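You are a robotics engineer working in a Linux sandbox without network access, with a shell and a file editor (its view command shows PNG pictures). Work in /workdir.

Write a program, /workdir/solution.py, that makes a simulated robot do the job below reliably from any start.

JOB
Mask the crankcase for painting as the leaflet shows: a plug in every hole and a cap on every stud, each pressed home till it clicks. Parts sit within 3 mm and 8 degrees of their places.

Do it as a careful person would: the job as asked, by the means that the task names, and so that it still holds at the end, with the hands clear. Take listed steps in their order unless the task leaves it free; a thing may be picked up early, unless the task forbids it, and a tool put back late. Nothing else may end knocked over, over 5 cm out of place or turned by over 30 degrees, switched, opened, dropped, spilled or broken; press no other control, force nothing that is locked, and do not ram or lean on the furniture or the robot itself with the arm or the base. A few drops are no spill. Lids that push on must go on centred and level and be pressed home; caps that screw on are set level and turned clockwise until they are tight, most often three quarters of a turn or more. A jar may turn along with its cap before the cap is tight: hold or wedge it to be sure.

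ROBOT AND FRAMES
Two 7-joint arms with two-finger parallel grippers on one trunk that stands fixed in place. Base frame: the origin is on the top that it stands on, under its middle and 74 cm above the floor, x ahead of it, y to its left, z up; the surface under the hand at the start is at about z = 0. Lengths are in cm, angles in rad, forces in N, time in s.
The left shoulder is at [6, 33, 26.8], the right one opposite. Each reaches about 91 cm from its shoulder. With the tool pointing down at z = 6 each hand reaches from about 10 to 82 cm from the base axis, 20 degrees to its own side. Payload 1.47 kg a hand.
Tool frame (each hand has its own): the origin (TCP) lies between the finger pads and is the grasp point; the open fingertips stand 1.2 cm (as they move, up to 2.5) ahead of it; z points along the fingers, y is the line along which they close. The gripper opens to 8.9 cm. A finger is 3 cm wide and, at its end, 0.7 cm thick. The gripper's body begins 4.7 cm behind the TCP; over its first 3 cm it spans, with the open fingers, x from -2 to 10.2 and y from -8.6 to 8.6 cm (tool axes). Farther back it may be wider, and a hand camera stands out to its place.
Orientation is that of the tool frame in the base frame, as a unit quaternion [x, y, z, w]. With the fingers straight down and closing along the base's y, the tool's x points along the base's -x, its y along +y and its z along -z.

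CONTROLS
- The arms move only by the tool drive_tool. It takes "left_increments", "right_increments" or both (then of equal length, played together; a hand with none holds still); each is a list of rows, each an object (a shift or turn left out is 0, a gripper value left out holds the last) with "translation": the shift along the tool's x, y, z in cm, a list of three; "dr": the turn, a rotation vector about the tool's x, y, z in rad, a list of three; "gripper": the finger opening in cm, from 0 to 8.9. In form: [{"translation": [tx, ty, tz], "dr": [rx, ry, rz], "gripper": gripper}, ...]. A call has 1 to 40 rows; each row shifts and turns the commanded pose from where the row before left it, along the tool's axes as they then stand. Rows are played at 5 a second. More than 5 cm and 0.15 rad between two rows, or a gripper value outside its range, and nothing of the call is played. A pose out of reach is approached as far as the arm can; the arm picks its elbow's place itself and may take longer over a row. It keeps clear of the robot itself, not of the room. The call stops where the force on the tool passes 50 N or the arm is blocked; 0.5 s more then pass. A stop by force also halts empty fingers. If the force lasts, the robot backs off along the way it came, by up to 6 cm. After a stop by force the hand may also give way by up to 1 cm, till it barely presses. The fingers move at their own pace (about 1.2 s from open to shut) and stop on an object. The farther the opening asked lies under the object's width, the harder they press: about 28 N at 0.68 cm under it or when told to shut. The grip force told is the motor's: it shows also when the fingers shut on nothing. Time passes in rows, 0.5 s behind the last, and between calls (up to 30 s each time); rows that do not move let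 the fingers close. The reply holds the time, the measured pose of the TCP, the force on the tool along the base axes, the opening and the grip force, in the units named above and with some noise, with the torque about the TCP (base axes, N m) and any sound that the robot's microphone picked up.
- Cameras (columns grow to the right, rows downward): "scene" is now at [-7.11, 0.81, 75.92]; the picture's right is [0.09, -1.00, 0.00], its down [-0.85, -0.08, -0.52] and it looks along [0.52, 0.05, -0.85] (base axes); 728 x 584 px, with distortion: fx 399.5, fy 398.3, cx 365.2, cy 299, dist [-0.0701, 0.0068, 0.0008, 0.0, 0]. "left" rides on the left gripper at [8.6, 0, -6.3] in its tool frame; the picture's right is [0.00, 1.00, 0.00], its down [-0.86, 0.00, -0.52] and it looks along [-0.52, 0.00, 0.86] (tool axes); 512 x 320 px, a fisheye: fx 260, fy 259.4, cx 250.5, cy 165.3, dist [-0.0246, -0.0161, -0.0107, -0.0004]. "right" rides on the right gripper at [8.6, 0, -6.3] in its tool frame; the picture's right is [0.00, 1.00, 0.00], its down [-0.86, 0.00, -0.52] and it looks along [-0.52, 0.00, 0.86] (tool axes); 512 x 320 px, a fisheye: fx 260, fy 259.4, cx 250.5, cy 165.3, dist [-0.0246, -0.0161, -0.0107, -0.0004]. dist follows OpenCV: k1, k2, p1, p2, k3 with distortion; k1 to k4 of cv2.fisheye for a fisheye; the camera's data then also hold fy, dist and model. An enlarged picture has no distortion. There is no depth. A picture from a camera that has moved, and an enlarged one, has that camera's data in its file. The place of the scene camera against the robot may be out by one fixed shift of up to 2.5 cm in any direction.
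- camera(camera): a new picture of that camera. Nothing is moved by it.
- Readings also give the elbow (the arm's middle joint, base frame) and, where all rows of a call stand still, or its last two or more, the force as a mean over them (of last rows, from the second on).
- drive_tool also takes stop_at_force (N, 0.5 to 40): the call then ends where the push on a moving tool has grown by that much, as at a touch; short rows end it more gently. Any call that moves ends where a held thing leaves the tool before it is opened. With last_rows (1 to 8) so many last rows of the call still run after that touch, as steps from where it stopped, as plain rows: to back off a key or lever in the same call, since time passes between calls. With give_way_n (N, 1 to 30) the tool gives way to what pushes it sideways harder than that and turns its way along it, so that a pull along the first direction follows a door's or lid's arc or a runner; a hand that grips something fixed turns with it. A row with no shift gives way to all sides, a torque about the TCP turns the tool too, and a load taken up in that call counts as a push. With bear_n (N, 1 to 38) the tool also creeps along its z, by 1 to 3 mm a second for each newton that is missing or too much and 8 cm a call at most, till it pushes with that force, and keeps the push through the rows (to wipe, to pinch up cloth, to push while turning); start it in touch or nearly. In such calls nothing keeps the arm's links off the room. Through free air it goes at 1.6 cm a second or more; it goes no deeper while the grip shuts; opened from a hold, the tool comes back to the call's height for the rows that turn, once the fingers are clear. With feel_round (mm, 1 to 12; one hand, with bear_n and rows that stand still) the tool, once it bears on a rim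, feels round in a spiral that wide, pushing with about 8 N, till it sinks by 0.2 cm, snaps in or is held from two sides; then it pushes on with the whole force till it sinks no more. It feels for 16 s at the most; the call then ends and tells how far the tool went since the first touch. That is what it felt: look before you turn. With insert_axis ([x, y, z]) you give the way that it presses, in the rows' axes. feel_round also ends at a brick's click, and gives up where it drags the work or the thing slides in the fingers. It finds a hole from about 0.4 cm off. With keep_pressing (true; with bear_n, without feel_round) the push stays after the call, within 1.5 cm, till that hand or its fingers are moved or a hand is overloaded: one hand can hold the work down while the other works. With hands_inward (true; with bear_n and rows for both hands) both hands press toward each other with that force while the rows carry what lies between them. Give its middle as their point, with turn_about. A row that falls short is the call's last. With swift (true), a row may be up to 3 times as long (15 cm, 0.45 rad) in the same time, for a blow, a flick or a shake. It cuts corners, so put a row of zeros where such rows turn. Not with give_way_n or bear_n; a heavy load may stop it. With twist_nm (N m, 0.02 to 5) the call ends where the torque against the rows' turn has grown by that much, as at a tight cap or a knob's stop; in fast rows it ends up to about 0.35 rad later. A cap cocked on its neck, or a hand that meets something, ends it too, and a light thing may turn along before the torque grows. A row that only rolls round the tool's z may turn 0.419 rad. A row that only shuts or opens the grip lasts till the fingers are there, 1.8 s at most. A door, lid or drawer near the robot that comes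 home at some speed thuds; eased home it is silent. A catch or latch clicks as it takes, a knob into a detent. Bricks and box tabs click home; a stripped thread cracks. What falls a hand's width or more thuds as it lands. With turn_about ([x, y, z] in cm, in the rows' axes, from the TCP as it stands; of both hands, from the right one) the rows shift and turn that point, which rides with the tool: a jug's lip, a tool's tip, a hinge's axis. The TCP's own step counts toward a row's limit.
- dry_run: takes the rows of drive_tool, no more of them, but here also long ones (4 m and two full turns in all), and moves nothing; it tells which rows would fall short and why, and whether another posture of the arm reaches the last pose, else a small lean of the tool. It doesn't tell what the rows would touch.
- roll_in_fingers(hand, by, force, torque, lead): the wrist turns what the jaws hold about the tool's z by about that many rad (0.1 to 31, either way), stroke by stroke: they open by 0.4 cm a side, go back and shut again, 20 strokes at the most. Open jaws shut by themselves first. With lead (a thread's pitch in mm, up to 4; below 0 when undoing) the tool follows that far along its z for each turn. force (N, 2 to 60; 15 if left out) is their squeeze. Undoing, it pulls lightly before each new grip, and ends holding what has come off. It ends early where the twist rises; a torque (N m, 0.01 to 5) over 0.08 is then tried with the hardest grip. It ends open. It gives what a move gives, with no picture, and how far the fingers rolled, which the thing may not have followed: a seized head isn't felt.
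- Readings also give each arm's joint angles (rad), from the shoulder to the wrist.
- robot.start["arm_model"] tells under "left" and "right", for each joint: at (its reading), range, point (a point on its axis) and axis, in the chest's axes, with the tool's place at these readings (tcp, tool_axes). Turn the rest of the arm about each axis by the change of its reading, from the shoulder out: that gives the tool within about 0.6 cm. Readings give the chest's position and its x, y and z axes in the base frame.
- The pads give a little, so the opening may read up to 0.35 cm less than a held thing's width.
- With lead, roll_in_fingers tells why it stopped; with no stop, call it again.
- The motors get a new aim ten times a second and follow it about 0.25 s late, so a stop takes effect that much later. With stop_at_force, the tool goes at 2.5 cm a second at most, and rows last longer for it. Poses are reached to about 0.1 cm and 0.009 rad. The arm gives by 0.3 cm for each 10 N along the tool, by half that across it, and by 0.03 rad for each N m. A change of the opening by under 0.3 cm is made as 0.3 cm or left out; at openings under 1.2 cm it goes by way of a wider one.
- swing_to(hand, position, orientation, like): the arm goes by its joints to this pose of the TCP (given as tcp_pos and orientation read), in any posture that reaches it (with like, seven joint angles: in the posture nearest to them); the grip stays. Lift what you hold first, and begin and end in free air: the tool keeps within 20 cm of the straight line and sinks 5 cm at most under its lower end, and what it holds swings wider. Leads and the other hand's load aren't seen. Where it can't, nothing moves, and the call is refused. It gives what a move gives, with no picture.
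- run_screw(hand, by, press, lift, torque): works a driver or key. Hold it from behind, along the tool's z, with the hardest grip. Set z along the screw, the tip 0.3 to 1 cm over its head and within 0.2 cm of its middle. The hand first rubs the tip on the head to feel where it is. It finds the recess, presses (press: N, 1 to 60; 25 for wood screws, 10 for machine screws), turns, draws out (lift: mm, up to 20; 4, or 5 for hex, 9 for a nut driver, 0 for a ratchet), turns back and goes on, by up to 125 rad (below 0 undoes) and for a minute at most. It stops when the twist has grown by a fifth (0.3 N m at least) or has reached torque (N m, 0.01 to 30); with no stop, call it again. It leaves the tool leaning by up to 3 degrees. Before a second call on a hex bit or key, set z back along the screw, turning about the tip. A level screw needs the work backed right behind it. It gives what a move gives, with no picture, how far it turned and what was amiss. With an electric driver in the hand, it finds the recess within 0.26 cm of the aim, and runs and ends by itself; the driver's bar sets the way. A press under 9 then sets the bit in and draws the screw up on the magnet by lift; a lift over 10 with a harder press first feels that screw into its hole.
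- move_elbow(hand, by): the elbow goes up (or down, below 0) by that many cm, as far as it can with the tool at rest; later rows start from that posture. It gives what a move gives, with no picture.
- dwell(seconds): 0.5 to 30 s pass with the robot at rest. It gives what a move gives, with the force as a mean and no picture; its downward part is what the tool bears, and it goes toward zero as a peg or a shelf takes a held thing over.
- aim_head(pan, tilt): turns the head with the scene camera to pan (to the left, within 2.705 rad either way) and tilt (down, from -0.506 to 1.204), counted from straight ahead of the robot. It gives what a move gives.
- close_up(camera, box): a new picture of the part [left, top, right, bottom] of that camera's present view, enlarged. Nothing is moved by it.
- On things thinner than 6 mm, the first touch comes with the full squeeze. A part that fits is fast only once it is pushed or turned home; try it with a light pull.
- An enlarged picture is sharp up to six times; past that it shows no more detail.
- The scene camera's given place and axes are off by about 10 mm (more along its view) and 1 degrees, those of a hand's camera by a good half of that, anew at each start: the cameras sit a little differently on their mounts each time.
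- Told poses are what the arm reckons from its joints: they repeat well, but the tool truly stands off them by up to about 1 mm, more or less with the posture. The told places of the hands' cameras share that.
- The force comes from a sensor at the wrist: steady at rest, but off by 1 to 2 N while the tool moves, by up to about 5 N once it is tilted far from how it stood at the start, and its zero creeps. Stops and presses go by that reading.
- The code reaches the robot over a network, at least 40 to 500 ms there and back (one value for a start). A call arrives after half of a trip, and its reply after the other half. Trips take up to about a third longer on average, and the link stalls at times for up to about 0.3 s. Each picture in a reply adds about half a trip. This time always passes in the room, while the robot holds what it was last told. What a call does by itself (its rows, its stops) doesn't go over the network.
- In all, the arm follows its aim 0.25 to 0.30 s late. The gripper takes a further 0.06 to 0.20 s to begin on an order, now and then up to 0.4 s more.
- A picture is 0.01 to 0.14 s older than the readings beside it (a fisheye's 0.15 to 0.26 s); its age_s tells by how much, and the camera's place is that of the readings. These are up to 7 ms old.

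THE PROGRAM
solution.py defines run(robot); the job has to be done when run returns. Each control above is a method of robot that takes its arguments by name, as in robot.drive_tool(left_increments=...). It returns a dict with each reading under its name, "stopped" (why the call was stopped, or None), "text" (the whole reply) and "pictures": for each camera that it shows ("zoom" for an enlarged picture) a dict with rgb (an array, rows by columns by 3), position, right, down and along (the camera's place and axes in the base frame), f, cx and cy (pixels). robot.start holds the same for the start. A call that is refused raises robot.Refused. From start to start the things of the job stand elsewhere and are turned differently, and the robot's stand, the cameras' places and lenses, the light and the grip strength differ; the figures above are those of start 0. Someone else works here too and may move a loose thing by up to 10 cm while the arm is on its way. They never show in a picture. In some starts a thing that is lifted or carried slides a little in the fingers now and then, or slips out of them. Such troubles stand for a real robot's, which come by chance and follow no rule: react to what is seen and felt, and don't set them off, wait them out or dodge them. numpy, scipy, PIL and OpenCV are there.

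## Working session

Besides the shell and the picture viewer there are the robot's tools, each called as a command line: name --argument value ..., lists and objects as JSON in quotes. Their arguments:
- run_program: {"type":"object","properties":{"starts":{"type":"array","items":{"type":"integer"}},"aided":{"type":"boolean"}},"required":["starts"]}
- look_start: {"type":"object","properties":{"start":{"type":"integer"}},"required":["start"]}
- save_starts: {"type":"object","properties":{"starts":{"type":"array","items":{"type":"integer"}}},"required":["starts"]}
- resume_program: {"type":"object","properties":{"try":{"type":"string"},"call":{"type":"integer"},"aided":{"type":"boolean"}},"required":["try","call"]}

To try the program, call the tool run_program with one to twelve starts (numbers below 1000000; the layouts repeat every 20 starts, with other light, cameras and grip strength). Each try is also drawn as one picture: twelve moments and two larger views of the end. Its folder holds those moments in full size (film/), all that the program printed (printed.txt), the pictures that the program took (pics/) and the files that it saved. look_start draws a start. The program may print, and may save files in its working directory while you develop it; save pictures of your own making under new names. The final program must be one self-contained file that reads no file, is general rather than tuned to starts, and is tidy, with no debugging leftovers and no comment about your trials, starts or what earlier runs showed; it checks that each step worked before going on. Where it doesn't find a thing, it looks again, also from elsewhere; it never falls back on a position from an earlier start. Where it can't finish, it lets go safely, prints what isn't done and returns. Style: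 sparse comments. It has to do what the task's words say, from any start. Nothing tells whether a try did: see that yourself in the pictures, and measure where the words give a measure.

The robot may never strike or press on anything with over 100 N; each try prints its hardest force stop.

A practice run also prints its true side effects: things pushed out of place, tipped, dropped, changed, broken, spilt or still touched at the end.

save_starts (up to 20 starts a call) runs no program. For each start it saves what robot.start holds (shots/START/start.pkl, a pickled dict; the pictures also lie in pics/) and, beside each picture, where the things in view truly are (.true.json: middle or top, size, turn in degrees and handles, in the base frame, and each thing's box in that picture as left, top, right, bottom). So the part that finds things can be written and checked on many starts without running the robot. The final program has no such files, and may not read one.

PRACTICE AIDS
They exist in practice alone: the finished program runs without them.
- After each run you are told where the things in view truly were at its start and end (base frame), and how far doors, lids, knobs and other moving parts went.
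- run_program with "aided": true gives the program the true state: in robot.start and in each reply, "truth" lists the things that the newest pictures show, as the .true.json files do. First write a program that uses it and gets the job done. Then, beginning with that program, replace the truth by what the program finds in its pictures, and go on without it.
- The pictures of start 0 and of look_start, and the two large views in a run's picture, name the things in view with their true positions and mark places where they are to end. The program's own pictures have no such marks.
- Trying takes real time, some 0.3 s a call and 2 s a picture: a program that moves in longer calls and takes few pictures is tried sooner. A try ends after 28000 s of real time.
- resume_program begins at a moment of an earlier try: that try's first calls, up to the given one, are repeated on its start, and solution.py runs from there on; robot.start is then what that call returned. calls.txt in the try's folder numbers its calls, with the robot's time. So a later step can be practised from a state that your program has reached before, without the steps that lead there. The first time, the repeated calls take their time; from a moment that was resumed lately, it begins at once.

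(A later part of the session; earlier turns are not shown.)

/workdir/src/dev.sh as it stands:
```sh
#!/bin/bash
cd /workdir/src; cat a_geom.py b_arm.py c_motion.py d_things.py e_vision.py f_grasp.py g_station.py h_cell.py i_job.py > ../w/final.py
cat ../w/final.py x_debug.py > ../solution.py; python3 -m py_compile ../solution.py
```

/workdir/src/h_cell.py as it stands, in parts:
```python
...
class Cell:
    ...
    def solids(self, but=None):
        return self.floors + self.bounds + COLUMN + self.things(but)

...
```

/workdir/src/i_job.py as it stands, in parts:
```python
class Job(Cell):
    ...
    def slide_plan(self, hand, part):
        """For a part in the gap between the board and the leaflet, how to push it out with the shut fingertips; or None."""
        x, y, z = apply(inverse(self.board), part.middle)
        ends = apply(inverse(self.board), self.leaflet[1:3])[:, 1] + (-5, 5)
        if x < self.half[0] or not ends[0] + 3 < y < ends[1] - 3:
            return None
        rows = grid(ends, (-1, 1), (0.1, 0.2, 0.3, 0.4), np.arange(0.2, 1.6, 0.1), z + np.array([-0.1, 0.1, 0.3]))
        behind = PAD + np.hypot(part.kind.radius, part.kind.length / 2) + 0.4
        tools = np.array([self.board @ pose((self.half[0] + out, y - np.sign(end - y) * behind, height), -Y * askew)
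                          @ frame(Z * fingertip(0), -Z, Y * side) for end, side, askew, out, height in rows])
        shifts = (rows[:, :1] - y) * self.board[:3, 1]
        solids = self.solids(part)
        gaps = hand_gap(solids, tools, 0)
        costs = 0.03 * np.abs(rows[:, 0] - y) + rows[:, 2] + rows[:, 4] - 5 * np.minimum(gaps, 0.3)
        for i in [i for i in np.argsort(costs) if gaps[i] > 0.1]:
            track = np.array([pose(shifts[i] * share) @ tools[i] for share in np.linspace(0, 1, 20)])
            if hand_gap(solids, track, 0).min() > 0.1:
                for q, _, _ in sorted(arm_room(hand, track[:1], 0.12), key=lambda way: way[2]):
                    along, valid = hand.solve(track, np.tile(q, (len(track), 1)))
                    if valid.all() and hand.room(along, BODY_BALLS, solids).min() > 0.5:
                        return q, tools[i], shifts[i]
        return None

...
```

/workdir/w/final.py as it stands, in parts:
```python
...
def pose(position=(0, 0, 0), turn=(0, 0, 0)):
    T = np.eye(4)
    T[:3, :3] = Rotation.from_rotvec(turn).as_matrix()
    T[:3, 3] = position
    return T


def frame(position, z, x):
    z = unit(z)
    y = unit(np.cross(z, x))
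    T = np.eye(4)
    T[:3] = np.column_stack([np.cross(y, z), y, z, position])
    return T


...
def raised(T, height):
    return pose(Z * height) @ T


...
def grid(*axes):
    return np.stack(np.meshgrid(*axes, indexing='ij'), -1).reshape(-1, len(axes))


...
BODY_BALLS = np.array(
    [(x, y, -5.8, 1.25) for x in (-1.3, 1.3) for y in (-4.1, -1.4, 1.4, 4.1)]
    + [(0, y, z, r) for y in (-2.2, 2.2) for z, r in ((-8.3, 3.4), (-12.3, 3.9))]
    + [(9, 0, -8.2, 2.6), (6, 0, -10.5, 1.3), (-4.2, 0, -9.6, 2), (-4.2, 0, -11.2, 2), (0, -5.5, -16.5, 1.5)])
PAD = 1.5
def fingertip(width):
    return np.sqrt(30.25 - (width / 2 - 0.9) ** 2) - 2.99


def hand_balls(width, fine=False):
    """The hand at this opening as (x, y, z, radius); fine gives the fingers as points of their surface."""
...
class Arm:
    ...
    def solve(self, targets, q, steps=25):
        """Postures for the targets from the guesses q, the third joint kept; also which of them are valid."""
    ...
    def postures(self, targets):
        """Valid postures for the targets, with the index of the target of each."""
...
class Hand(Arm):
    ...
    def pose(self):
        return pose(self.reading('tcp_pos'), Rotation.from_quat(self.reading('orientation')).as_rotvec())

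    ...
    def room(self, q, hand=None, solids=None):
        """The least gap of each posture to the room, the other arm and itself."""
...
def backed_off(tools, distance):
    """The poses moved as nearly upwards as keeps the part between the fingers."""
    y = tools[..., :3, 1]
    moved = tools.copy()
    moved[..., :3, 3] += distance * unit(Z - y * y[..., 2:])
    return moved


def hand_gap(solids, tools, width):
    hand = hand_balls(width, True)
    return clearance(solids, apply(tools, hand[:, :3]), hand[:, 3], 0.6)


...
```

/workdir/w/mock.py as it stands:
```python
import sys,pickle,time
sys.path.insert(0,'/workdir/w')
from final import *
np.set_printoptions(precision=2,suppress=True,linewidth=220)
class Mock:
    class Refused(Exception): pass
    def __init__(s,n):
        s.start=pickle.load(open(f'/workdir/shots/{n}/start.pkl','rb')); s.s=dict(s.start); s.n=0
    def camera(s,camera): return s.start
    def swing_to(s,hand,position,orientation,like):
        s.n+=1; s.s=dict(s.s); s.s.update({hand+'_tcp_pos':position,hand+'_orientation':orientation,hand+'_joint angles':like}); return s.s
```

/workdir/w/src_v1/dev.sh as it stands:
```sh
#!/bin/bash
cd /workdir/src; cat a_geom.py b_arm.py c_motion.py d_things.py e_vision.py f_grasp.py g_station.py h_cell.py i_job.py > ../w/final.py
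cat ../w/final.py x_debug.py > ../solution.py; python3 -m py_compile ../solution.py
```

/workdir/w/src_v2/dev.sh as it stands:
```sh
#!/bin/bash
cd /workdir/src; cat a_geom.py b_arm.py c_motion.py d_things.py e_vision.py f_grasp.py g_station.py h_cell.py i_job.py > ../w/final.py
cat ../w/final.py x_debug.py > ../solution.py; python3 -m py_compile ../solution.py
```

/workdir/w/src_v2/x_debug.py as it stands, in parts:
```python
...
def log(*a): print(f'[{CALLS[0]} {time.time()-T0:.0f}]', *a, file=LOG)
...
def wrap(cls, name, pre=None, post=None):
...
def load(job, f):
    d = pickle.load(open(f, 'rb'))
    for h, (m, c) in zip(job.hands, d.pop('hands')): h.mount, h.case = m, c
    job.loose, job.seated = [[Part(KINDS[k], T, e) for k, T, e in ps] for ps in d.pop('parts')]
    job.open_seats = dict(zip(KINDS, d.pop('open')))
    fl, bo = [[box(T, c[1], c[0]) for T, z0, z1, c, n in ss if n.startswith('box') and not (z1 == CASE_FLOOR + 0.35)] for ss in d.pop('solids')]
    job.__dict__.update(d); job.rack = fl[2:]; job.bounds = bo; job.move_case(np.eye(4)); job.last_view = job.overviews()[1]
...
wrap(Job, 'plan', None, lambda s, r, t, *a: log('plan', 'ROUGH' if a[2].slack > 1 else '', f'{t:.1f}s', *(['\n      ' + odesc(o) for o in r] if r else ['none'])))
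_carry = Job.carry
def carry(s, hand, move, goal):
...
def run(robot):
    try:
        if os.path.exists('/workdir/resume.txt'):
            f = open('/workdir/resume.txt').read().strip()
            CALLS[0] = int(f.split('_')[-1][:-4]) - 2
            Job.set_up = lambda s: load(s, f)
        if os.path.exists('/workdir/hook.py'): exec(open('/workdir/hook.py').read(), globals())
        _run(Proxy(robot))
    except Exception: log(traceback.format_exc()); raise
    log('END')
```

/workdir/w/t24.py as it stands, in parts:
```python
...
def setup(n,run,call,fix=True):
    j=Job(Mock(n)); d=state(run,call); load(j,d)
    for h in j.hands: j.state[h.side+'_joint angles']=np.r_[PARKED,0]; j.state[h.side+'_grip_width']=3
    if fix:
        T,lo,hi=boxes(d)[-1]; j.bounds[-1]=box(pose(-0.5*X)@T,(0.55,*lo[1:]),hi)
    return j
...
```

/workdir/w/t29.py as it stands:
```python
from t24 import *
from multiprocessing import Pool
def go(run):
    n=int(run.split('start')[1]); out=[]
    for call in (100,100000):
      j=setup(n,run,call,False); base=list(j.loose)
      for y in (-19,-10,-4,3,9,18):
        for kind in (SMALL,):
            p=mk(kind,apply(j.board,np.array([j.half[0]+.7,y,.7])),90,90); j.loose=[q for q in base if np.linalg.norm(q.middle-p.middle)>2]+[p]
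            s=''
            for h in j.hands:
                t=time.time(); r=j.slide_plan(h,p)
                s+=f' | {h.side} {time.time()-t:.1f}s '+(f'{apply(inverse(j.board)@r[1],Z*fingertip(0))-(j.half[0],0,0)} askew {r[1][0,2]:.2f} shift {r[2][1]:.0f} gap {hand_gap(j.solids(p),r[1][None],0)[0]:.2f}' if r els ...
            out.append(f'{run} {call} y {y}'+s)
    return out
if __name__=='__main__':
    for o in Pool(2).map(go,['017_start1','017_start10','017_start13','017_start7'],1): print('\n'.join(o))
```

```bash
cd /workdir/w; cat > t30.py <<'E'
from t24 import *
for n,run,y in ((1,'017_start1',-10),(1,'017_start1',3),(10,'017_start10',3)):
  j=setup(n,run,100000,False); j.loose=[]
  for h in j.hands:
   for side in (1,-1):
    for pitch in (-0.4,0,0.4):
        tool=j.board@pose((j.half[0]+.9,y,1.),-Y*.3)@pose(turn=X*pitch)@frame(Z*fingertip(0),-Z,Y*side)
        q,i=h.postures(raised(backed_off(tool[None],2),2.5))
        if not len(q): print(run,y,h.side,side,pitch,'no posture'); continue
        low,valid=h.solve(tool[None][i],q)
        print(run,y,h.side,side,pitch,len(q),'valid',valid.sum(),'room up',h.room(q,hand_balls(3)).max().round(2),h.room(q,hand_balls(0)).max().round(2),'low',h.room(low,BODY_BALLS).max().round(2),'q5',q[:,5].max().round(2),'hand',hand_gap(j.solids(),tool[None],0))
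E
python3 t30.py
```

```text
017_start1 -10 right 1 -0.4 5 valid 5 room up 1.06 2.11 low 1.74 q5 0.87 hand [-0.33]
017_start1 -10 right 1 0 5 valid 2 room up 1.33 2.38 low 2.59 q5 0.28 hand [0.11]
017_start1 -10 right 1 0.4 5 valid 4 room up 1.06 2.11 low 1.74 q5 0.45 hand [-0.33]
017_start1 -10 right -1 -0.4 5 valid 3 room up 1.06 2.11 low 1.74 q5 0.87 hand [-0.33]
017_start1 -10 right -1 0 5 valid 2 room up 1.33 2.38 low 2.59 q5 0.28 hand [0.11]
017_start1 -10 right -1 0.4 5 valid 4 room up 1.06 2.11 low 1.74 q5 0.45 hand [-0.33]
017_start1 -10 left 1 -0.4 2 valid 2 room up 0.2 0.2 low -0.63 q5 0.8 hand [-0.33]
017_start1 -10 left 1 0 4 valid 3 room up 1.33 2.38 low 2.59 q5 0.96 hand [0.11]
017_start1 -10 left 1 0.4 4 valid 4 room up 1.06 2.11 low 1.74 q5 1.47 hand [-0.33]
017_start1 -10 left -1 -0.4 3 valid 3 room up 1.06 2.11 low 1.74 q5 0.8 hand [-0.33]
017_start1 -10 left -1 0 5 valid 5 room up 1.33 2.38 low 2.59 q5 0.96 hand [0.11]
017_start1 -10 left -1 0.4 5 valid 5 room up 1.06 2.11 low 1.74 q5 1.61 hand [-0.33]
017_start1 3 right 1 -0.4 5 valid 5 room up 1.06 2.11 low 0.55 q5 1.14 hand [-0.33]
017_start1 3 right 1 0 5 valid 5 room up 1.33 2.38 low 0.84 q5 0.53 hand [0.11]
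017_start1 3 right 1 0.4 2 valid 2 room up 1.06 2.11 low 1.74 q5 0.59 hand [-0.33]
017_start1 3 right -1 -0.4 4 valid 3 room up 1.06 2.11 low 0.55 q5 1.0 hand [-0.33]
017_start1 3 right -1 0 5 valid 4 room up 1.33 2.38 low 0.84 q5 0.53 hand [0.11]
017_start1 3 right -1 0.4 2 valid 2 room up 1.06 2.11 low 1.74 q5 0.59 hand [-0.33]
017_start1 3 left 1 -0.4 2 valid 2 room up 1.06 2.11 low 0.55 q5 0.69 hand [-0.33]
017_start1 3 left 1 0 4 valid 4 room up 1.33 2.38 low 0.84 q5 0.71 hand [0.11]
017_start1 3 left 1 0.4 3 valid 3 room up 1.06 2.11 low 1.74 q5 1.09 hand [-0.33]
017_start1 3 left -1 -0.4 2 valid 2 room up 1.06 2.11 low 0.55 q5 0.69 hand [-0.33]
017_start1 3 left -1 0 5 valid 5 room up 1.33 2.38 low 0.84 q5 0.71 hand [0.11]
017_start1 3 left -1 0.4 5 valid 5 room up 1.06 2.11 low 1.74 q5 1.31 hand [-0.33]
017_start10 3 right 1 -0.4 5 valid 5 room up 1.06 2.11 low 0.54 q5 1.24 hand [-0.33]
017_start10 3 right 1 0 5 valid 5 room up 1.33 2.38 low 0.83 q5 0.65 hand [0.11]
017_start10 3 right 1 0.4 2 valid 2 room up 1.06 2.11 low 1.74 q5 0.65 hand [-0.33]
017_start10 3 right -1 -0.4 3 valid 3 room up 1.06 2.11 low 0.54 q5 1.01 hand [-0.33]
017_start10 3 right -1 0 4 valid 4 room up 1.33 2.38 low 0.83 q5 0.65 hand [0.11]
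017_start10 3 right -1 0.4 2 valid 2 room up 1.06 2.11 low 1.74 q5 0.65 hand [-0.33]
017_start10 3 left 1 -0.4 2 valid 2 room up 1.06 2.11 low 0.54 q5 0.63 hand [-0.33]
017_start10 3 left 1 0 5 valid 4 room up 1.33 2.38 low 0.83 q5 0.6 hand [0.11]
017_start10 3 left 1 0.4 4 valid 3 room up 1.06 2.11 low 1.74 q5 1.05 hand [-0.33]
017_start10 3 left -1 -0.4 2 valid 2 room up 1.06 2.11 low 0.54 q5 0.63 hand [-0.33]
017_start10 3 left -1 0 5 valid 5 room up 1.33 2.38 low 0.83 q5 0.6 hand [0.11]
017_start10 3 left -1 0.4 5 valid 5 room up 1.06 2.11 low 1.74 q5 1.2 hand [-0.33]
```

```bash
cd /workdir/src; python3 - <<'E'
def sub(f,a,b):
    s=open(f).read(); assert s.count(a)==1,(f,a,s.count(a)); open(f,'w').write(s.replace(a,b))
sub('i_job.py','''        rows = grid(ends, (-1, 1), (0.1, 0.2, 0.3, 0.4), np.arange(0.2, 1.6, 0.1), z + np.array([-0.1, 0.1, 0.3]))
        behind = PAD + np.hypot(part.kind.radius, part.kind.length / 2) + 0.4
        tools = np.array([self.board @ pose((self.half[0] + out, y - np.sign(end - y) * behind, height), -Y * askew)
                          @ frame(Z * fingertip(0), -Z, Y * side) for end, side, askew, out, height in rows])
        shifts = (rows[:, :1] - y) * self.board[:3, 1]
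        solids = self.solids(part)
        gaps = hand_gap(solids, tools, 0)
        costs = 0.03 * np.abs(rows[:, 0] - y) + rows[:, 2] + rows[:, 4] - 5 * np.minimum(gaps, 0.3)
''','''        rows = grid(ends - y, (-1, 1), (0, 0.3), (0.15, 0.22, 0.3), np.arange(0.4, 1.5, 0.1), z + np.array([0.1, 0.3]))
        behind = np.hypot(part.kind.radius, part.kind.length / 2) + 0.7
        tools = np.array([self.board @ pose((self.half[0] + out, y - np.sign(way) * behind, height), -Y * askew)
                          @ pose(turn=-X * np.sign(way) * lean) @ frame((0, -np.sign(way) * PAD, fingertip(0)), -Z, Y * side)
                          for way, side, lean, askew, out, height in rows])
        shifts = rows[:, :1] * self.board[:3, 1]
        solids = self.floors + self.bounds + [s for p in self.seated for s in p.solids()]
        gaps = hand_gap(solids, tools, 0)
        costs = 0.03 * np.abs(rows[:, 0]) + rows[:, 2] + rows[:, 5] - 5 * np.minimum(gaps, 0.3)
''')
E
./dev.sh; cd ../w; sed -i "s/askew {r\[1\]\[0,2\]:.2f}/z {r[1][:3,2]}/" t29.py; time python3 t29.py | cut -c1-200
```

```text
017_start1 100 y -19 | right 0.2s [  0.77 -15.43   1.42] z [ 0.28  0.3  -0.91] shift -7 gap 0.10 | left 0.2s [  0.9  -15.37   1.  ] z [ 0.3   0.   -0.96] shift -7 gap 0.11
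017_start1 100 y -10 | right 0.2s [ 0.77 -6.43  1.42] z [ 0.28  0.3  -0.91] shift -16 gap 0.10 | left 0.1s [ 0.9  -6.37  1.  ] z [ 0.3   0.   -0.96] shift -16 gap 0.11
017_start1 100 y -4 | right 0.2s [ 0.9  -7.63  1.  ] z [ 0.3   0.   -0.96] shift 30 gap 0.11 | left 0.1s [ 0.9  -0.37  1.  ] z [ 0.3   0.   -0.96] shift -22 gap 0.11
017_start1 100 y 3 | right 0.1s [ 0.9  -0.63  1.  ] z [ 0.3   0.   -0.96] shift 23 gap 0.11 | left 0.1s [ 0.9  -0.63  1.  ] z [ 0.3   0.   -0.96] shift 23 gap 0.11
017_start1 100 y 9 | right 0.1s [0.9  5.37 1.  ] z [ 0.3   0.   -0.96] shift 17 gap 0.11 | left 0.1s [0.9  5.37 1.  ] z [ 0.3   0.   -0.96] shift 17 gap 0.11
017_start1 100 y 18 | right 0.2s NONE | left 0.2s NONE
017_start1 100000 y -19 | right 0.1s [  0.77 -15.43   1.42] z [ 0.28  0.3  -0.91] shift -7 gap 0.10 | left 0.1s [  0.9  -15.37   1.  ] z [ 0.3   0.   -0.96] shift -7 gap 0.11
017_start1 100000 y -10 | right 0.1s [ 0.77 -6.43  1.42] z [ 0.28  0.3  -0.91] shift -16 gap -0.26 | left 0.2s NONE
017_start1 100000 y -4 | right 0.2s [ 0.77 -0.43  1.42] z [ 0.28  0.3  -0.91] shift -22 gap 0.10 | left 0.1s [ 0.9  -0.37  1.  ] z [ 0.3   0.   -0.96] shift -22 gap 0.11
017_start1 100000 y 3 | right 0.1s [0.77 6.57 1.42] z [ 0.28  0.3  -0.91] shift -29 gap 0.10 | left 0.2s NONE
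017_start1 100000 y 9 | right 0.1s [0.77 5.43 1.42] z [ 0.28 -0.3  -0.91] shift 17 gap 0.10 | left 0.1s [0.77 5.43 1.42] z [ 0.28 -0.3  -0.91] shift 17 gap 0.10
017_start1 100000 y 18 | right 0.1s [ 0.9  14.37  1.  ] z [ 0.3   0.   -0.96] shift 8 gap 0.11 | left 0.1s [ 0.9  14.37  1.  ] z [ 0.3   0.   -0.96] shift 8 gap 0.11
017_start10 100 y -19 | right 0.2s [  0.77 -15.43   1.42] z [ 0.28  0.3  -0.91] shift -7 gap 0.10 | left 0.1s [  0.9  -15.37   1.  ] z [ 0.3   0.   -0.96] shift -7 gap 0.11
017_start10 100 y -10 | right 0.2s [ 0.77 -6.43  1.42] z [ 0.28  0.3  -0.91] shift -16 gap 0.10 | left 0.1s [ 0.9  -6.37  1.  ] z [ 0.3   0.   -0.96] shift -16 gap 0.11
017_start10 100 y -4 | right 0.2s [ 0.9  -7.63  1.  ] z [ 0.3   0.   -0.96] shift 30 gap 0.11 | left 0.2s [ 0.9  -7.63  1.  ] z [ 0.3   0.   -0.96] shift 30 gap 0.11
017_start10 100 y 3 | right 0.3s NONE | left 0.3s NONE
017_start10 100 y 9 | right 0.3s NONE | left 0.3s NONE
017_start10 100 y 18 | right 0.3s NONE | left 0.2s [ 0.9  21.63  1.  ] z [ 0.3   0.   -0.96] shift -44 gap 0.11
017_start10 100000 y -19 | right 0.2s [  0.77 -15.43   1.42] z [ 0.28  0.3  -0.91] shift -7 gap 0.10 | left 0.1s [  0.9  -15.37   1.  ] z [ 0.3   0.   -0.96] shift -7 gap 0.11
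017_start10 100000 y -10 | right 0.2s [ 0.77 -6.43  1.42] z [ 0.28  0.3  -0.91] shift -16 gap 0.10 | left 0.1s [ 0.9  -6.37  1.  ] z [ 0.3   0.   -0.96] shift -16 gap 0.11
017_start10 100000 y -4 | right 0.2s [ 0.77 -0.43  1.42] z [ 0.28  0.3  -0.91] shift -22 gap 0.10 | left 0.1s [ 0.9  -0.37  1.  ] z [ 0.3   0.   -0.96] shift -22 gap 0.11
017_start10 100000 y 3 | right 0.2s [0.77 6.57 1.42] z [ 0.28  0.3  -0.91] shift -29 gap 0.10 | left 0.3s NONE
017_start10 100000 y 9 | right 0.1s [0.77 5.43 1.42] z [ 0.28 -0.3  -0.91] shift 17 gap 0.10 | left 0.1s [0.77 5.43 1.42] z [ 0.28 -0.3  -0.91] shift 17 gap 0.10
017_start10 100000 y 18 | right 0.1s [ 0.9  14.37  1.  ] z [ 0.3   0.   -0.96] shift 8 gap 0.11 | left 0.2s [ 0.9  14.37  1.  ] z [ 0.3   0.   -0.96] shift 8 gap 0.11
017_start13 100 y -19 | right 0.1s [  1.2  -15.37   1.  ] z [ 0.22 -0.   -0.98] shift -8 gap 0.33 | left 2.2s [  1.   -22.57   1.23] z [ 0.21 -0.3  -0.93] shift 44 gap 0.29
017_start13 100 y -10 | right 0.1s [ 1.2  -6.37  1.  ] z [ 0.22 -0.   -0.98] shift -17 gap 0.33 | left 1.7s [  1.2  -13.63   1.  ] z [ 0.22 -0.   -0.98] shift 35 gap 0.33
017_start13 100 y -4 | right 0.2s [ 1.2  -7.63  1.  ] z [ 0.22 -0.   -0.98] shift 29 gap 0.33 | left 0.2s [ 1.2  -7.63  1.  ] z [ 0.22 -0.   -0.98] shift 29 gap 0.33
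017_start13 100 y 3 | right 0.2s [1.1  6.63 1.  ] z [ 0.22 -0.   -0.98] shift -30 gap 0.33 | left 4.9s NONE
017_start13 100 y 9 | right 0.2s [1.2  5.37 1.  ] z [ 0.22 -0.   -0.98] shift 16 gap 0.33 | left 0.1s [1.2  5.37 1.  ] z [ 0.22 -0.   -0.98] shift 16 gap 0.33
017_start13 100 y 18 | right 0.2s [ 1.3  14.37  1.  ] z [ 0.22 -0.   -0.98] shift 7 gap 0.24 | left 0.2s [ 1.3  14.37  1.  ] z [ 0.22 -0.   -0.98] shift 7 gap 0.24
017_start13 100000 y -19 | right 0.1s [  1.2  -15.37   1.  ] z [ 0.22 -0.   -0.98] shift -8 gap 0.33 | left 2.1s [  1.   -22.57   1.23] z [ 0.21 -0.3  -0.93] shift 44 gap 0.29
017_start13 100000 y -10 | right 0.1s [ 1.2  -6.37  1.  ] z [ 0.22 -0.   -0.98] shift -17 gap 0.33 | left 1.5s [  1.2  -13.63   1.  ] z [ 0.22 -0.   -0.98] shift 35 gap 0.33
017_start13 100000 y -4 | right 0.1s [ 1.2  -0.37  1.  ] z [ 0.22 -0.   -0.98] shift -23 gap 0.33 | left 0.3s [ 1.2  -7.63  1.  ] z [ 0.22 -0.   -0.98] shift 29 gap 0.33
017_start13 100000 y 3 | right 0.1s [ 1.2  -0.63  1.  ] z [ 0.22 -0.   -0.98] shift 22 gap 0.33 | left 0.1s [ 1.2  -0.63  1.  ] z [ 0.22 -0.   -0.98] shift 22 gap 0.33
017_start13 100000 y 9 | right 0.1s [1.2  5.37 1.  ] z [ 0.22 -0.   -0.98] shift 16 gap 0.33 | left 0.1s [1.2  5.37 1.  ] z [ 0.22 -0.   -0.98] shift 16 gap 0.33
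017_start13 100000 y 18 | right 0.1s [ 1.1  14.37  1.  ] z [ 0.22 -0.   -0.98] shift 7 gap 0.33 | left 0.1s [ 1.1  14.37  1.  ] z [ 0.22 -0.   -0.98] shift 7 gap 0.33
017_start7 100 y -19 | right 0.1s [  1.1  -15.37   0.8 ] z [ 0.15  0.   -0.99] shift -5 gap 0.29 | left 0.1s [  1.1  -15.37   0.8 ] z [ 0.15  0.   -0.99] shift -5 gap 0.29
017_start7 100 y -10 | right 0.1s [ 1.1  -6.37  0.8 ] z [ 0.15  0.   -0.99] shift -14 gap 0.29 | left 0.1s [ 1.1  -6.37  0.8 ] z [ 0.15  0.   -0.99] shift -14 gap 0.29
017_start7 100 y -4 | right 0.6s [ 1.1  -7.63  0.8 ] z [ 0.15  0.   -0.99] shift 32 gap 0.29 | left 0.6s [ 1.1  -7.63  0.8 ] z [ 0.15  0.   -0.99] shift 32 gap 0.29
017_start7 100 y 3 | right 3.6s NONE | left 0.6s [ 1.13 -0.57  1.24] z [ 0.14 -0.3  -0.94] shift 25 gap 0.37
017_start7 100 y 9 | right 0.6s [ 1.1  12.63  0.8 ] z [ 0.15  0.   -0.99] shift -33 gap 0.29 | left 0.6s [ 1.1  12.63  0.8 ] z [ 0.15  0.   -0.99] shift -33 gap 0.29
017_start7 100 y 18 | right 0.1s [ 1.1  14.37  0.8 ] z [ 0.15  0.   -0.99] shift 10 gap 0.29 | left 0.1s [ 1.1  14.37  0.8 ] z [ 0.15  0.   -0.99] shift 10 gap 0.29
017_start7 100000 y -19 | right 0.1s [  1.1  -15.37   0.8 ] z [ 0.15  0.   -0.99] shift -5 gap 0.29 | left 0.1s [  1.1  -15.37   0.8 ] z [ 0.15  0.   -0.99] shift -5 gap 0.29
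017_start7 100000 y -10 | right 0.1s [ 1.1  -6.37  0.8 ] z [ 0.15  0.   -0.99] shift -14 gap 0.29 | left 0.1s [ 1.1  -6.37  0.8 ] z [ 0.15  0.   -0.99] shift -14 gap 0.29
017_start7 100000 y -4 | right 0.1s [ 1.1  -0.37  0.8 ] z [ 0.15  0.   -0.99] shift -20 gap 0.29 | left 0.1s [ 1.1  -0.37  0.8 ] z [ 0.15  0.   -0.99] shift -20 gap 0.29
017_start7 100000 y 3 | right 0.1s [ 1.1  -0.63  0.8 ] z [ 0.15  0.   -0.99] shift 25 gap 0.29 | left 0.1s [ 1.1  -0.63  0.8 ] z [ 0.15  0.   -0.99] shift 25 gap 0.29
017_start7 100000 y 9 | right 0.1s [1.1  5.37 0.8 ] z [ 0.15  0.   -0.99] shift 19 gap 0.29 | left 0.1s [1.1  5.37 0.8 ] z [ 0.15  0.   -0.99] shift 19 gap 0.29
017_start7 100000 y 18 | right 0.1s [ 1.1  14.37  0.8 ] z [ 0.15  0.   -0.99] shift 10 gap 0.29 | left 0.1s [ 1.1  14.37  0.8 ] z [ 0.15  0.   -0.99] shift 10 gap 0.29
real	0m19.112s
user	0m31.431s
sys	0m0.974s
```

```bash
cd /workdir/src; python3 - <<'E'
def sub(f,a,b):
    s=open(f).read(); assert s.count(a)==1,(f,a,s.count(a)); open(f,'w').write(s.replace(a,b))
sub('i_job.py',"if x < self.half[0] or not ends[0] + 3 < y < ends[1] - 3:","if not (0 < x - self.half[0] < 4 and ends[0] + 3 < y < ends[1] - 3):")
sub('i_job.py',"z + np.array([0.1, 0.3]))","z + np.array([0.1, 0.3, 0.4]))")
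sub('i_job.py',"costs = 0.03 * np.abs(rows[:, 0]) + rows[:, 2] + rows[:, 5] - 5 * np.minimum(gaps, 0.3)","costs = 0.03 * np.abs(rows[:, 0]) + rows[:, 2] + 2 * rows[:, 5] - 5 * np.minimum(gaps, 0.3)")
sub('i_job.py',"if gaps[i] > 0.1]:","if gaps[i] > 0.06]:")
sub('i_job.py',"if hand_gap(solids, track, 0).min() > 0.1:","if hand_gap(solids, track, 0).min() > 0.06:")
sub('x_debug.py',"_carry = Job.carry","wrap(Job, 'slide_plan', None, lambda s, r, t, *a: log('slide plan', f'{t:.1f}s', r and (r[1][:3, 3], r[1][:3, 2], r[2])))\n_carry = Job.carry")
E
./dev.sh; ls ../runs/017_start1/state_* | tr '\n' ' '; sed -n 505,516p ../runs/017_start1/calls.txt | cut -c1-150
```

```text
../runs/017_start1/state_105.pkl ../runs/017_start1/state_119.pkl ../runs/017_start1/state_178.pkl ../runs/017_start1/state_238.pkl ../runs/017_start1/state_297.pkl ../runs/017_start1/state_363.pkl ../runs/017_start1/state_405.pkl ../runs/017_start1/state_445.pkl ../runs/017_start1/state_514.pkl ../runs/017_start1/state_527.pkl ../runs/017_start1/state_541.pkl ../runs/017_start1/state_554.pkl ../runs/017_start1/state_567.pkl ../runs/017_start1/state_582.pkl ../runs/017_start1/state_597.pkl ../runs/017_start1/state_612.pkl ../runs/017_start1/state_628.pkl ../runs/017_start1/state_641.pkl ../runs/017_start1/state_653.pkl ../runs/017_start1/state_668.pkl ../runs/017_start1/state_681.pkl ../runs/017_start1/state_693.pkl ../runs/017_start1/state_78.pkl 505 759.5 s drive_tool
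506 761.2 s drive_tool
507 762.3 s drive_tool
508 763.4 s drive_tool
509 764.9 s swing_to
510 767.0 s swing_to
511 768.4 s swing_to
512 768.6 s close_up
513 768.9 s close_up
514 769.1 s close_up
515 772.0 s swing_to
516 773.8 s swing_to
```

```bash
echo /workdir/runs/017_start1/state_514.pkl > /workdir/resume.txt
```

```text
(no output)
```

resume_program --try "017_start1" --call 514 --aided true

```text
start 1: the program crashed; ended at 769 s after 0 calls; force stops 0; side effects: none; picture: runs/018_start1/film.png
truly, at the start (base frame, cm): small plug middle [31.8, 28.6, 1.9], turned 36.0 degrees; small plug middle [27.1, 9.9, 1.9], turned 24.0 degrees; small plug middle [41.3, 21.4, 1.9], turned 96.0 degrees; small plug middle [32.3, 9.7, 1.9], turned -24.0 degrees; small plug middle [32.8, 22.5, 1.9], turned 85.0 degrees; small plug middle [43.4, -19.4, 1.9], turned 3.0 degrees; small plug middle [45.2, 17.0, 1.9], turned -150.0 degrees; small plug middle [45.6, 10.9, 1.9], turned -166.0 degrees; medium plug middle [27.7, 26.1, 2.6], turned -45.0 degrees; medium plug middle [42.3, 26.1, 2.6], turned -132.0 degrees; large plug middle [28.5, -27.5, 2.6], turned -90.0 degrees; large plug middle [39.3, -32.1, 2.6], turned -61.0 degrees; wide plug middle [44.1, -38.8, 2.6], turned 177.0 degrees; stud cap middle [34.2, -28.2, 2.0], turned -161.0 degrees; stud cap middle [35.5, -46.0, 0.8], turned -70.0 degrees; stud cap middle [42.6, -25.2, 2.0], turned 158.0 degrees
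truly, at the end (base frame, cm): small plug middle [35.5, -19.4, 5.2], turned -39.0 degrees; small plug middle [28.7, 5.3, 5.2], turned 2.0 degrees; small plug middle [29.6, -19.4, 5.2], turned -27.0 degrees; small plug middle [36.4, 5.3, 5.2], turned 54.0 degrees; small plug middle [26.0, -13.6, 5.2], turned -26.0 degrees; small plug middle [48.2, -10.8, 0.7], turned 178.0 degrees; small plug middle [40.2, -1.4, 5.2], turned 118.0 degrees; small plug middle [24.8, -1.4, 5.2], turned 85.0 degrees; medium plug middle [27.7, 26.1, 2.6], turned -45.0 degrees; medium plug middle [42.3, 26.1, 2.6], turned -132.0 degrees; large plug middle [28.5, -27.5, 2.6], turned -90.0 degrees; large plug middle [39.3, -32.1, 2.6], turned -61.0 degrees; wide plug middle [44.1, -38.8, 2.6], turned 177.0 degrees; stud cap middle [34.3, -28.4, 1.9], turned -74.0 degrees; stud cap middle [35.5, -46.0, 0.8], turned -70.0 degrees; stud cap middle [42.5, -25.4, 1.9], turned -115.0 degrees
Traceback (most recent call last):
  File "solution.py", line 1624, in run
    _run(Proxy(robot))
    ~~~~^^^^^^^^^^^^^^
  File "solution.py", line 1506, in run
    job = Job(robot)
  File "solution.py", line 1241, in __init__
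    super().__init__(robot)
    ~~~~~~~~~~~~~~~~^^^^^^^
  File "solution.py", line 1005, in __init__
    self.lens, self.mount = robot.start['pictures']['scene'], np.eye(4)
                            ~~~~~~~~~~~~~~~~~~~~~~~^^^^^^^^^
KeyError: 'scene'
```

```bash
cd /workdir/src; python3 - <<'E'
def sub(f,a,b):
    s=open(f).read(); assert s.count(a)==1,(f,a,s.count(a)); open(f,'w').write(s.replace(a,b))
sub('x_debug.py',"""            Job.set_up = lambda s: load(s, f)
""","""            Job.set_up = lambda s: load(s, f)
            first = pickle.load(open('/workdir/shots/%s/start.pkl' % f.split('start')[1].split('/')[0], 'rb'))
            robot.start = {**first, **robot.dwell(seconds=0.5), 'pictures': first['pictures'], 'arm_model': first['arm_model']}
""")
E
./dev.sh; ls ../shots
```

```text
0
1
10
11
12
13
14
15
16
17
18
19
2
3
4
5
6
7
8
9
```

resume_program --try "017_start1" --call 514 --aided true

```text
start 1: the program ran to its end; ended at 1615 s after 561 calls; force stops 3, the hardest at 50 N; side effects: none; picture: runs/019_start1/film.png
truly, at the start (base frame, cm): small plug middle [31.8, 28.6, 1.9], turned 36.0 degrees; small plug middle [27.1, 9.9, 1.9], turned 24.0 degrees; small plug middle [41.3, 21.4, 1.9], turned 96.0 degrees; small plug middle [32.3, 9.7, 1.9], turned -24.0 degrees; small plug middle [32.8, 22.5, 1.9], turned 85.0 degrees; small plug middle [43.4, -19.4, 1.9], turned 3.0 degrees; small plug middle [45.2, 17.0, 1.9], turned -150.0 degrees; small plug middle [45.6, 10.9, 1.9], turned -166.0 degrees; medium plug middle [27.7, 26.1, 2.6], turned -45.0 degrees; medium plug middle [42.3, 26.1, 2.6], turned -132.0 degrees; large plug middle [28.5, -27.5, 2.6], turned -90.0 degrees; large plug middle [39.3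, -32.1, 2.6], turned -61.0 degrees; wide plug middle [44.1, -38.8, 2.6], turned 177.0 degrees; stud cap middle [34.2, -28.2, 2.0], turned -161.0 degrees; stud cap middle [35.5, -46.0, 0.8], turned -70.0 degrees; stud cap middle [42.6, -25.2, 2.0], turned 158.0 degrees
truly, at the end (base frame, cm): small plug middle [35.5, -19.4, 5.2], turned -39.0 degrees; small plug middle [28.7, 5.3, 5.2], turned 2.0 degrees; small plug middle [29.6, -19.4, 5.2], turned -27.0 degrees; small plug middle [36.4, 5.3, 5.2], turned 54.0 degrees; small plug middle [26.1, -13.6, 5.2], turned -26.0 degrees; small plug middle [39.1, -13.6, 5.2], turned -54.0 degrees; small plug middle [40.2, -1.4, 5.2], turned 118.0 degrees; small plug middle [24.8, -1.4, 5.2], turned 85.0 degrees; medium plug middle [35.2, -15.4, 5.3], turned -45.0 degrees; medium plug middle [28.8, -10.0, 5.3], turned 168.0 degrees; large plug middle [30.4, -15.2, 5.3], turned -75.0 degrees; large plug middle [34.8, -10.0, 5.3], turned -16.0 degrees; wide plug middle [32.5, -1.4, 5.3], turned -123.0 degrees; stud cap middle [36.1, 1.1, 6.1], turned 111.0 degrees; stud cap middle [36.2, -3.9, 6.1], turned -44.0 degrees; stud cap middle [28.9, 1.1, 6.1], turned 96.0 degrees
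Trying again: the small plug does not slide out
Trying again: the small plug does not slide out
Trying again: the small plug does not slide out
Trying again: stopped (right hand): the held thing left the tool; the commanded pose is now the measured one
Every plug and cap is home.
```

```bash
cd /workdir; sed -n 1,110p runs/019_start1/log.txt | cut -c1-230
```

```text
[520 4] FOLLOW -0.000 -0.000 -0.000 
[520 4] survey 0.4s st(34.2,-28.4) st(44.0,-29.5) wi(44.1,-38.9) st(35.5,-46.1) st(42.4,-25.4) la(28.6,-27.6) la(39.4,-32.2) me(42.6,26.2) me(27.9,26.2) sm(47.5,-10.8)
[520 4] ==== fill small plug clock 770.4
[522 6]   travel r [39.59 -7.38 12.36] 0.0s
[525 7]   travel r [ 43.49 -17.36  10.63] 0.0s
[527 9] inspect right [ 47.45 -10.76   2.1 ] 0.8s small plug [ 48.27 -10.85   0.7 ] tilt 90 az 88 e 0.037 | dtrue [ 0.07 -0.05  0.  ] tilt 90
[527 9] plan  0.0s none
[527 10] plan  0.0s none
[527 10] slide plan 0.2s (array([47.99, -7.22,  3.48]), array([ 0.22,  0.  , -0.98]), array([ -0.  , -22.31,  -0.  ]))
[528 11]   drive r 2 {} [ 43.47 -17.48  10.62] F [0.9 0.4 0.1] w 0.0 22.7  
[529 11]   travel r [47.55 -7.18  7.93] 0.0s
[530 12]   drive r 2 {'stop_at_force': 8} [47.55 -7.25  5.42] F [0.7 0.5 0.2] w 0.0 22.7  
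[531 13]   drive r 11 {'stop_at_force': 5} [47.97 -7.24  3.49] F [0.8 0.7 0.2] w 0.0 22.6  
[532 14]   drive r 12 {'stop_at_force': 7} [ 47.91 -11.41   3.52] F [0.7 0.4 0. ] w 0.0 22.2 stopped in row 3 (right hand): the force on the tool passed its limit at 50 ['stops so far: 1, the hardest at 50 N']
[533 14]   drive r 3 {} [ 47.03 -11.39   7.42] F [1.1 0.4 0. ] w 0.0 22.2  ['stops so far: 1, the hardest at 50 N']
[534 14]   drive r 2 {} [ 47.03 -11.37   7.4 ] F [1.  0.4 0.1] w 3.0 0.1  ['stops so far: 1, the hardest at 50 N']
[534 14] fill_one TROUBLE the small plug does not slide out
[535 15]    swing_to None ['stops so far: 1, the hardest at 50 N']
[536 15]    swing_to None ['stops so far: 1, the hardest at 50 N']
[537 16]    swing_to None ['stops so far: 1, the hardest at 50 N']
[537 16]   travel r [ 19.69 -35.1   48.7 ] 0.2s
[540 17] FOLLOW 0.001 0.002 -0.000 
[540 17] survey 0.6s st(34.2,-28.4) st(44.0,-29.5) wi(44.1,-38.9) st(35.4,-46.1) st(42.4,-25.4) la(28.6,-27.6) la(39.4,-32.2) me(42.6,26.2) me(27.9,26.2) sm(47.4,-13.3)
[540 17] ==== fill small plug clock 804.2
[541 18]    swing_to None ['stops so far: 1, the hardest at 50 N']
[542 19]    swing_to None ['stops so far: 1, the hardest at 50 N']
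[543 19]    swing_to None ['stops so far: 1, the hardest at 50 N']
[543 19]   travel r [ 44.9  -15.85  11.92] 0.0s
[544 19]    dwell None ['stops so far: 1, the hardest at 50 N']
[546 20]    swing_to None ['stops so far: 1, the hardest at 50 N']
[547 21]    swing_to None ['stops so far: 1, the hardest at 50 N']
[547 21]   travel r [ 45.5  -20.83  10.6 ] 0.0s
[548 21]    dwell None ['stops so far: 1, the hardest at 50 N']
[549 22] inspect right [ 47.44 -13.31   2.1 ] 1.3s small plug [ 48.24 -13.38   0.7 ] tilt 90 az 90 e 0.026 | dtrue [ 0.04 -0.08  0.  ] tilt 90
[549 22] plan  0.0s none
[549 23] plan  0.0s none
[549 23] slide plan 0.2s (array([47.99, -9.74,  3.48]), array([ 0.22,  0.  , -0.98]), array([ -0.  , -19.78,  -0.  ]))
[550 23]   drive r 2 {} [ 45.51 -20.84  10.59] F [0.9 0.5 0. ] w 0.0 22.5  ['stops so far: 1, the hardest at 50 N']
[551 24]    swing_to None ['stops so far: 1, the hardest at 50 N']
[551 24]   travel r [47.54 -9.72  7.95] 0.0s
[552 24]   drive r 2 {'stop_at_force': 8} [47.54 -9.72  5.47] F [0.7 0.6 0.5] w 0.0 22.8  ['stops so far: 1, the hardest at 50 N']
[553 25]   drive r 11 {'stop_at_force': 5} [47.97 -9.72  3.51] F [0.5 0.4 0. ] w 0.0 23.0  ['stops so far: 1, the hardest at 50 N']
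[554 26]   drive r 12 {'stop_at_force': 7} [ 47.95 -14.15   3.51] F [1.  0.5 0. ] w 0.0 22.6 stopped in row 4 (right hand): the force on the tool passed its limit at 50 ['stops so far: 2, the hardest at 50 N']
[555 27]   drive r 3 {} [ 47.03 -14.11   7.36] F [ 0.9  0.6 -0.3] w 0.0 22.9  ['stops so far: 2, the hardest at 50 N']
[556 27]   drive r 2 {} [ 47.06 -14.1    7.37] F [ 1.   0.5 -0.1] w 3.0 0.1  ['stops so far: 2, the hardest at 50 N']
[556 27] fill_one TROUBLE the small plug does not slide out
[557 27]    swing_to None ['stops so far: 2, the hardest at 50 N']
[558 28]    swing_to None ['stops so far: 2, the hardest at 50 N']
[559 28]    swing_to None ['stops so far: 2, the hardest at 50 N']
[560 28]    swing_to None ['stops so far: 2, the hardest at 50 N']
[560 28]   travel r [ 19.69 -35.06  48.71] 0.1s
[563 30] FOLLOW -0.010 -0.001 0.000 
[563 30] survey 0.6s st(34.2,-28.4) st(44.0,-29.5) wi(44.1,-38.9) st(35.5,-46.1) st(42.4,-25.4) la(28.6,-27.6) la(39.4,-32.2) me(42.6,26.2) me(27.9,26.3) sm(47.5,-15.9)
[563 30] ==== fill small plug clock 838.1
[564 31]    swing_to None ['stops so far: 2, the hardest at 50 N']
[565 31]    swing_to None ['stops so far: 2, the hardest at 50 N']
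[565 31]   travel r [ 44.07 -23.67  12.22] 0.0s
[566 32]    dwell None ['stops so far: 2, the hardest at 50 N']
[568 33]    swing_to None ['stops so far: 2, the hardest at 50 N']
[569 33]    swing_to None ['stops so far: 2, the hardest at 50 N']
[569 33]   travel r [ 43.48 -22.62  10.63] 0.0s
[570 34]    dwell None ['stops so far: 2, the hardest at 50 N']
[571 36] inspect right [ 47.46 -15.93   2.1 ] 2.5s small plug [ 48.31 -16.04   0.7 ] tilt 90 az 90 e 0.032 | dtrue [ 0.01 -0.04  0.  ] tilt 90
[571 36] plan  0.0s none
[571 36] plan  0.0s none
[571 36] slide plan 0.3s (array([ 47.99, -12.41,   3.48]), array([ 0.22,  0.  , -0.98]), array([ -0.  , -17.12,  -0.  ]))
[572 37]   drive r 2 {} [ 43.49 -22.62  10.64] F [0.9 0.4 0. ] w 0.0 22.4  ['stops so far: 2, the hardest at 50 N']
[573 38]    swing_to None ['stops so far: 2, the hardest at 50 N']
[573 38]   travel r [ 47.58 -12.38   7.96] 0.0s
[574 38]   drive r 2 {'stop_at_force': 8} [ 47.61 -12.41   5.45] F [0.8 0.5 0.1] w 0.0 22.5  ['stops so far: 2, the hardest at 50 N']
[575 39]   drive r 11 {'stop_at_force': 5} [ 48.01 -12.41   3.51] F [0.9 0.6 0.2] w 0.0 22.6  ['stops so far: 2, the hardest at 50 N']
[576 42]   drive r 12 {'stop_at_force': 7} [ 48.01 -24.86   3.52] F [ 1.   0.5 -0.1] w 0.0 22.5 stopped in row 10 (right hand): the force on the tool passed its limit at 5 ['stops so far: 3, the hardest at 50 N']
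[577 42]   drive r 3 {} [ 47.13 -24.75   7.44] F [ 1.   0.1 -0.1] w 0.0 22.5  ['stops so far: 3, the hardest at 50 N']
[578 43]   drive r 2 {} [ 47.14 -24.75   7.43] F [1.1 0.4 0.2] w 3.0 0.1  ['stops so far: 3, the hardest at 50 N']
[578 43] fill_one TROUBLE the small plug does not slide out
[579 43]    swing_to None ['stops so far: 3, the hardest at 50 N']
[580 44]    swing_to None ['stops so far: 3, the hardest at 50 N']
[581 44]    swing_to None ['stops so far: 3, the hardest at 50 N']
[581 44]   travel r [ 19.61 -34.99  48.74] 0.0s
[584 46] FOLLOW -0.000 0.000 -0.000 
[584 46] survey 0.3s st(34.2,-28.4) st(44.0,-29.5) wi(44.1,-38.9) st(35.4,-46.0) st(42.4,-25.4) la(28.6,-27.6) la(39.4,-32.2) me(42.6,26.2) me(27.9,26.3) sm(47.5,-26.5)
[584 46] ==== fill small plug clock 874.2
[585 46]    swing_to None ['stops so far: 3, the hardest at 50 N']
[586 47]    swing_to None ['stops so far: 3, the hardest at 50 N']
[586 47]   travel r [ 47.48 -30.09  11.89] 0.0s
[587 47]    dwell None ['stops so far: 3, the hardest at 50 N']
[589 48]    swing_to None ['stops so far: 3, the hardest at 50 N']
[589 48]   travel r [ 43.52 -33.22  10.64] 0.0s
[590 48]    dwell None ['stops so far: 3, the hardest at 50 N']
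[591 51] inspect right [ 47.48 -26.54   2.1 ] 2.3s small plug [ 48.34 -26.84   0.7 ] tilt 90 az 92 e 0.038 | dtrue [ 0.04 -0.04  0.  ] tilt 90 
      stud cap [ 42.52 -25.46   1.95] tilt 90 az 158 e 0.022 | dtrue [ 0.02 -0.06  0.05] tilt 89 
      stud cap [ 44.05 -29.51   1.95] tilt 90 az -52 e 0.025 | dtrue [ 1.55 -4.11  0.05] tilt 89
[591 51] plan  0.0s none
[591 51] plan  0.0s none
[591 51] slide plan 0.4s (array([ 47.99, -23.21,   3.48]), array([ 0.22,  0.  , -0.98]), array([-0.  , -6.32, -0.  ]))
[592 52]   drive r 2 {} [ 43.51 -33.19  10.64] F [ 0.8  0.6 -0.1] w 0.0 22.5  ['stops so far: 3, the hardest at 50 N']
[593 53]    swing_to None ['stops so far: 3, the hardest at 50 N']
[593 53]   travel r [ 47.59 -23.18   7.91] 0.0s
[594 53]   drive r 2 {'stop_at_force': 8} [ 47.59 -23.22   5.45] F [0.7 0.4 0. ] w 0.0 22.8  ['stops so far: 3, the hardest at 50 N']
[595 54]   drive r 11 {'stop_at_force': 5} [ 48.03 -23.27   3.48] F [ 0.8  0.2 -0.1] w 0.0 22.8  ['stops so far: 3, the hardest at 50 N']
[596 55]   drive r 7 {'stop_at_force': 7} [ 48.02 -29.49   3.49] F [ 0.8  0.7 -0.2] w 0.0 21.8  ['stops so far: 3, the hardest at 50 N']
[597 56]   drive r 3 {} [ 47.09 -29.49   7.36] F [0.6 0.4 0. ] w 0.0 23.0  ['stops so far: 3, the hardest at 50 N']
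[598 56]   drive r 2 {} [ 47.11 -29.49   7.36] F [ 0.5  0.2 -0.1] w 3.0 0.0  ['stops so far: 3, the hardest at 50 N']
[599 56]    swing_to None ['stops so far: 3, the hardest at 50 N']
[599 56]   travel r [ 48.36 -36.75  10.5 ] 0.0s
[600 57]    dwell None ['stops so far: 3, the hardest at 50 N']
[602 58]    swing_to None ['stops so far: 3, the hardest at 50 N']
[602 58]   travel r [ 44.33 -39.87   9.19] 0.0s
[603 58]    dwell None ['stops so far: 3, the hardest at 50 N']
[604 60] inspect right [ 48.34 -33.16   0.7 ] 2.0s small plug [ 48.59 -31.39   0.7 ] tilt 90 az 90 e 0.016 | dtrue [-0.01 -0.09  0.  ] tilt 90 
```

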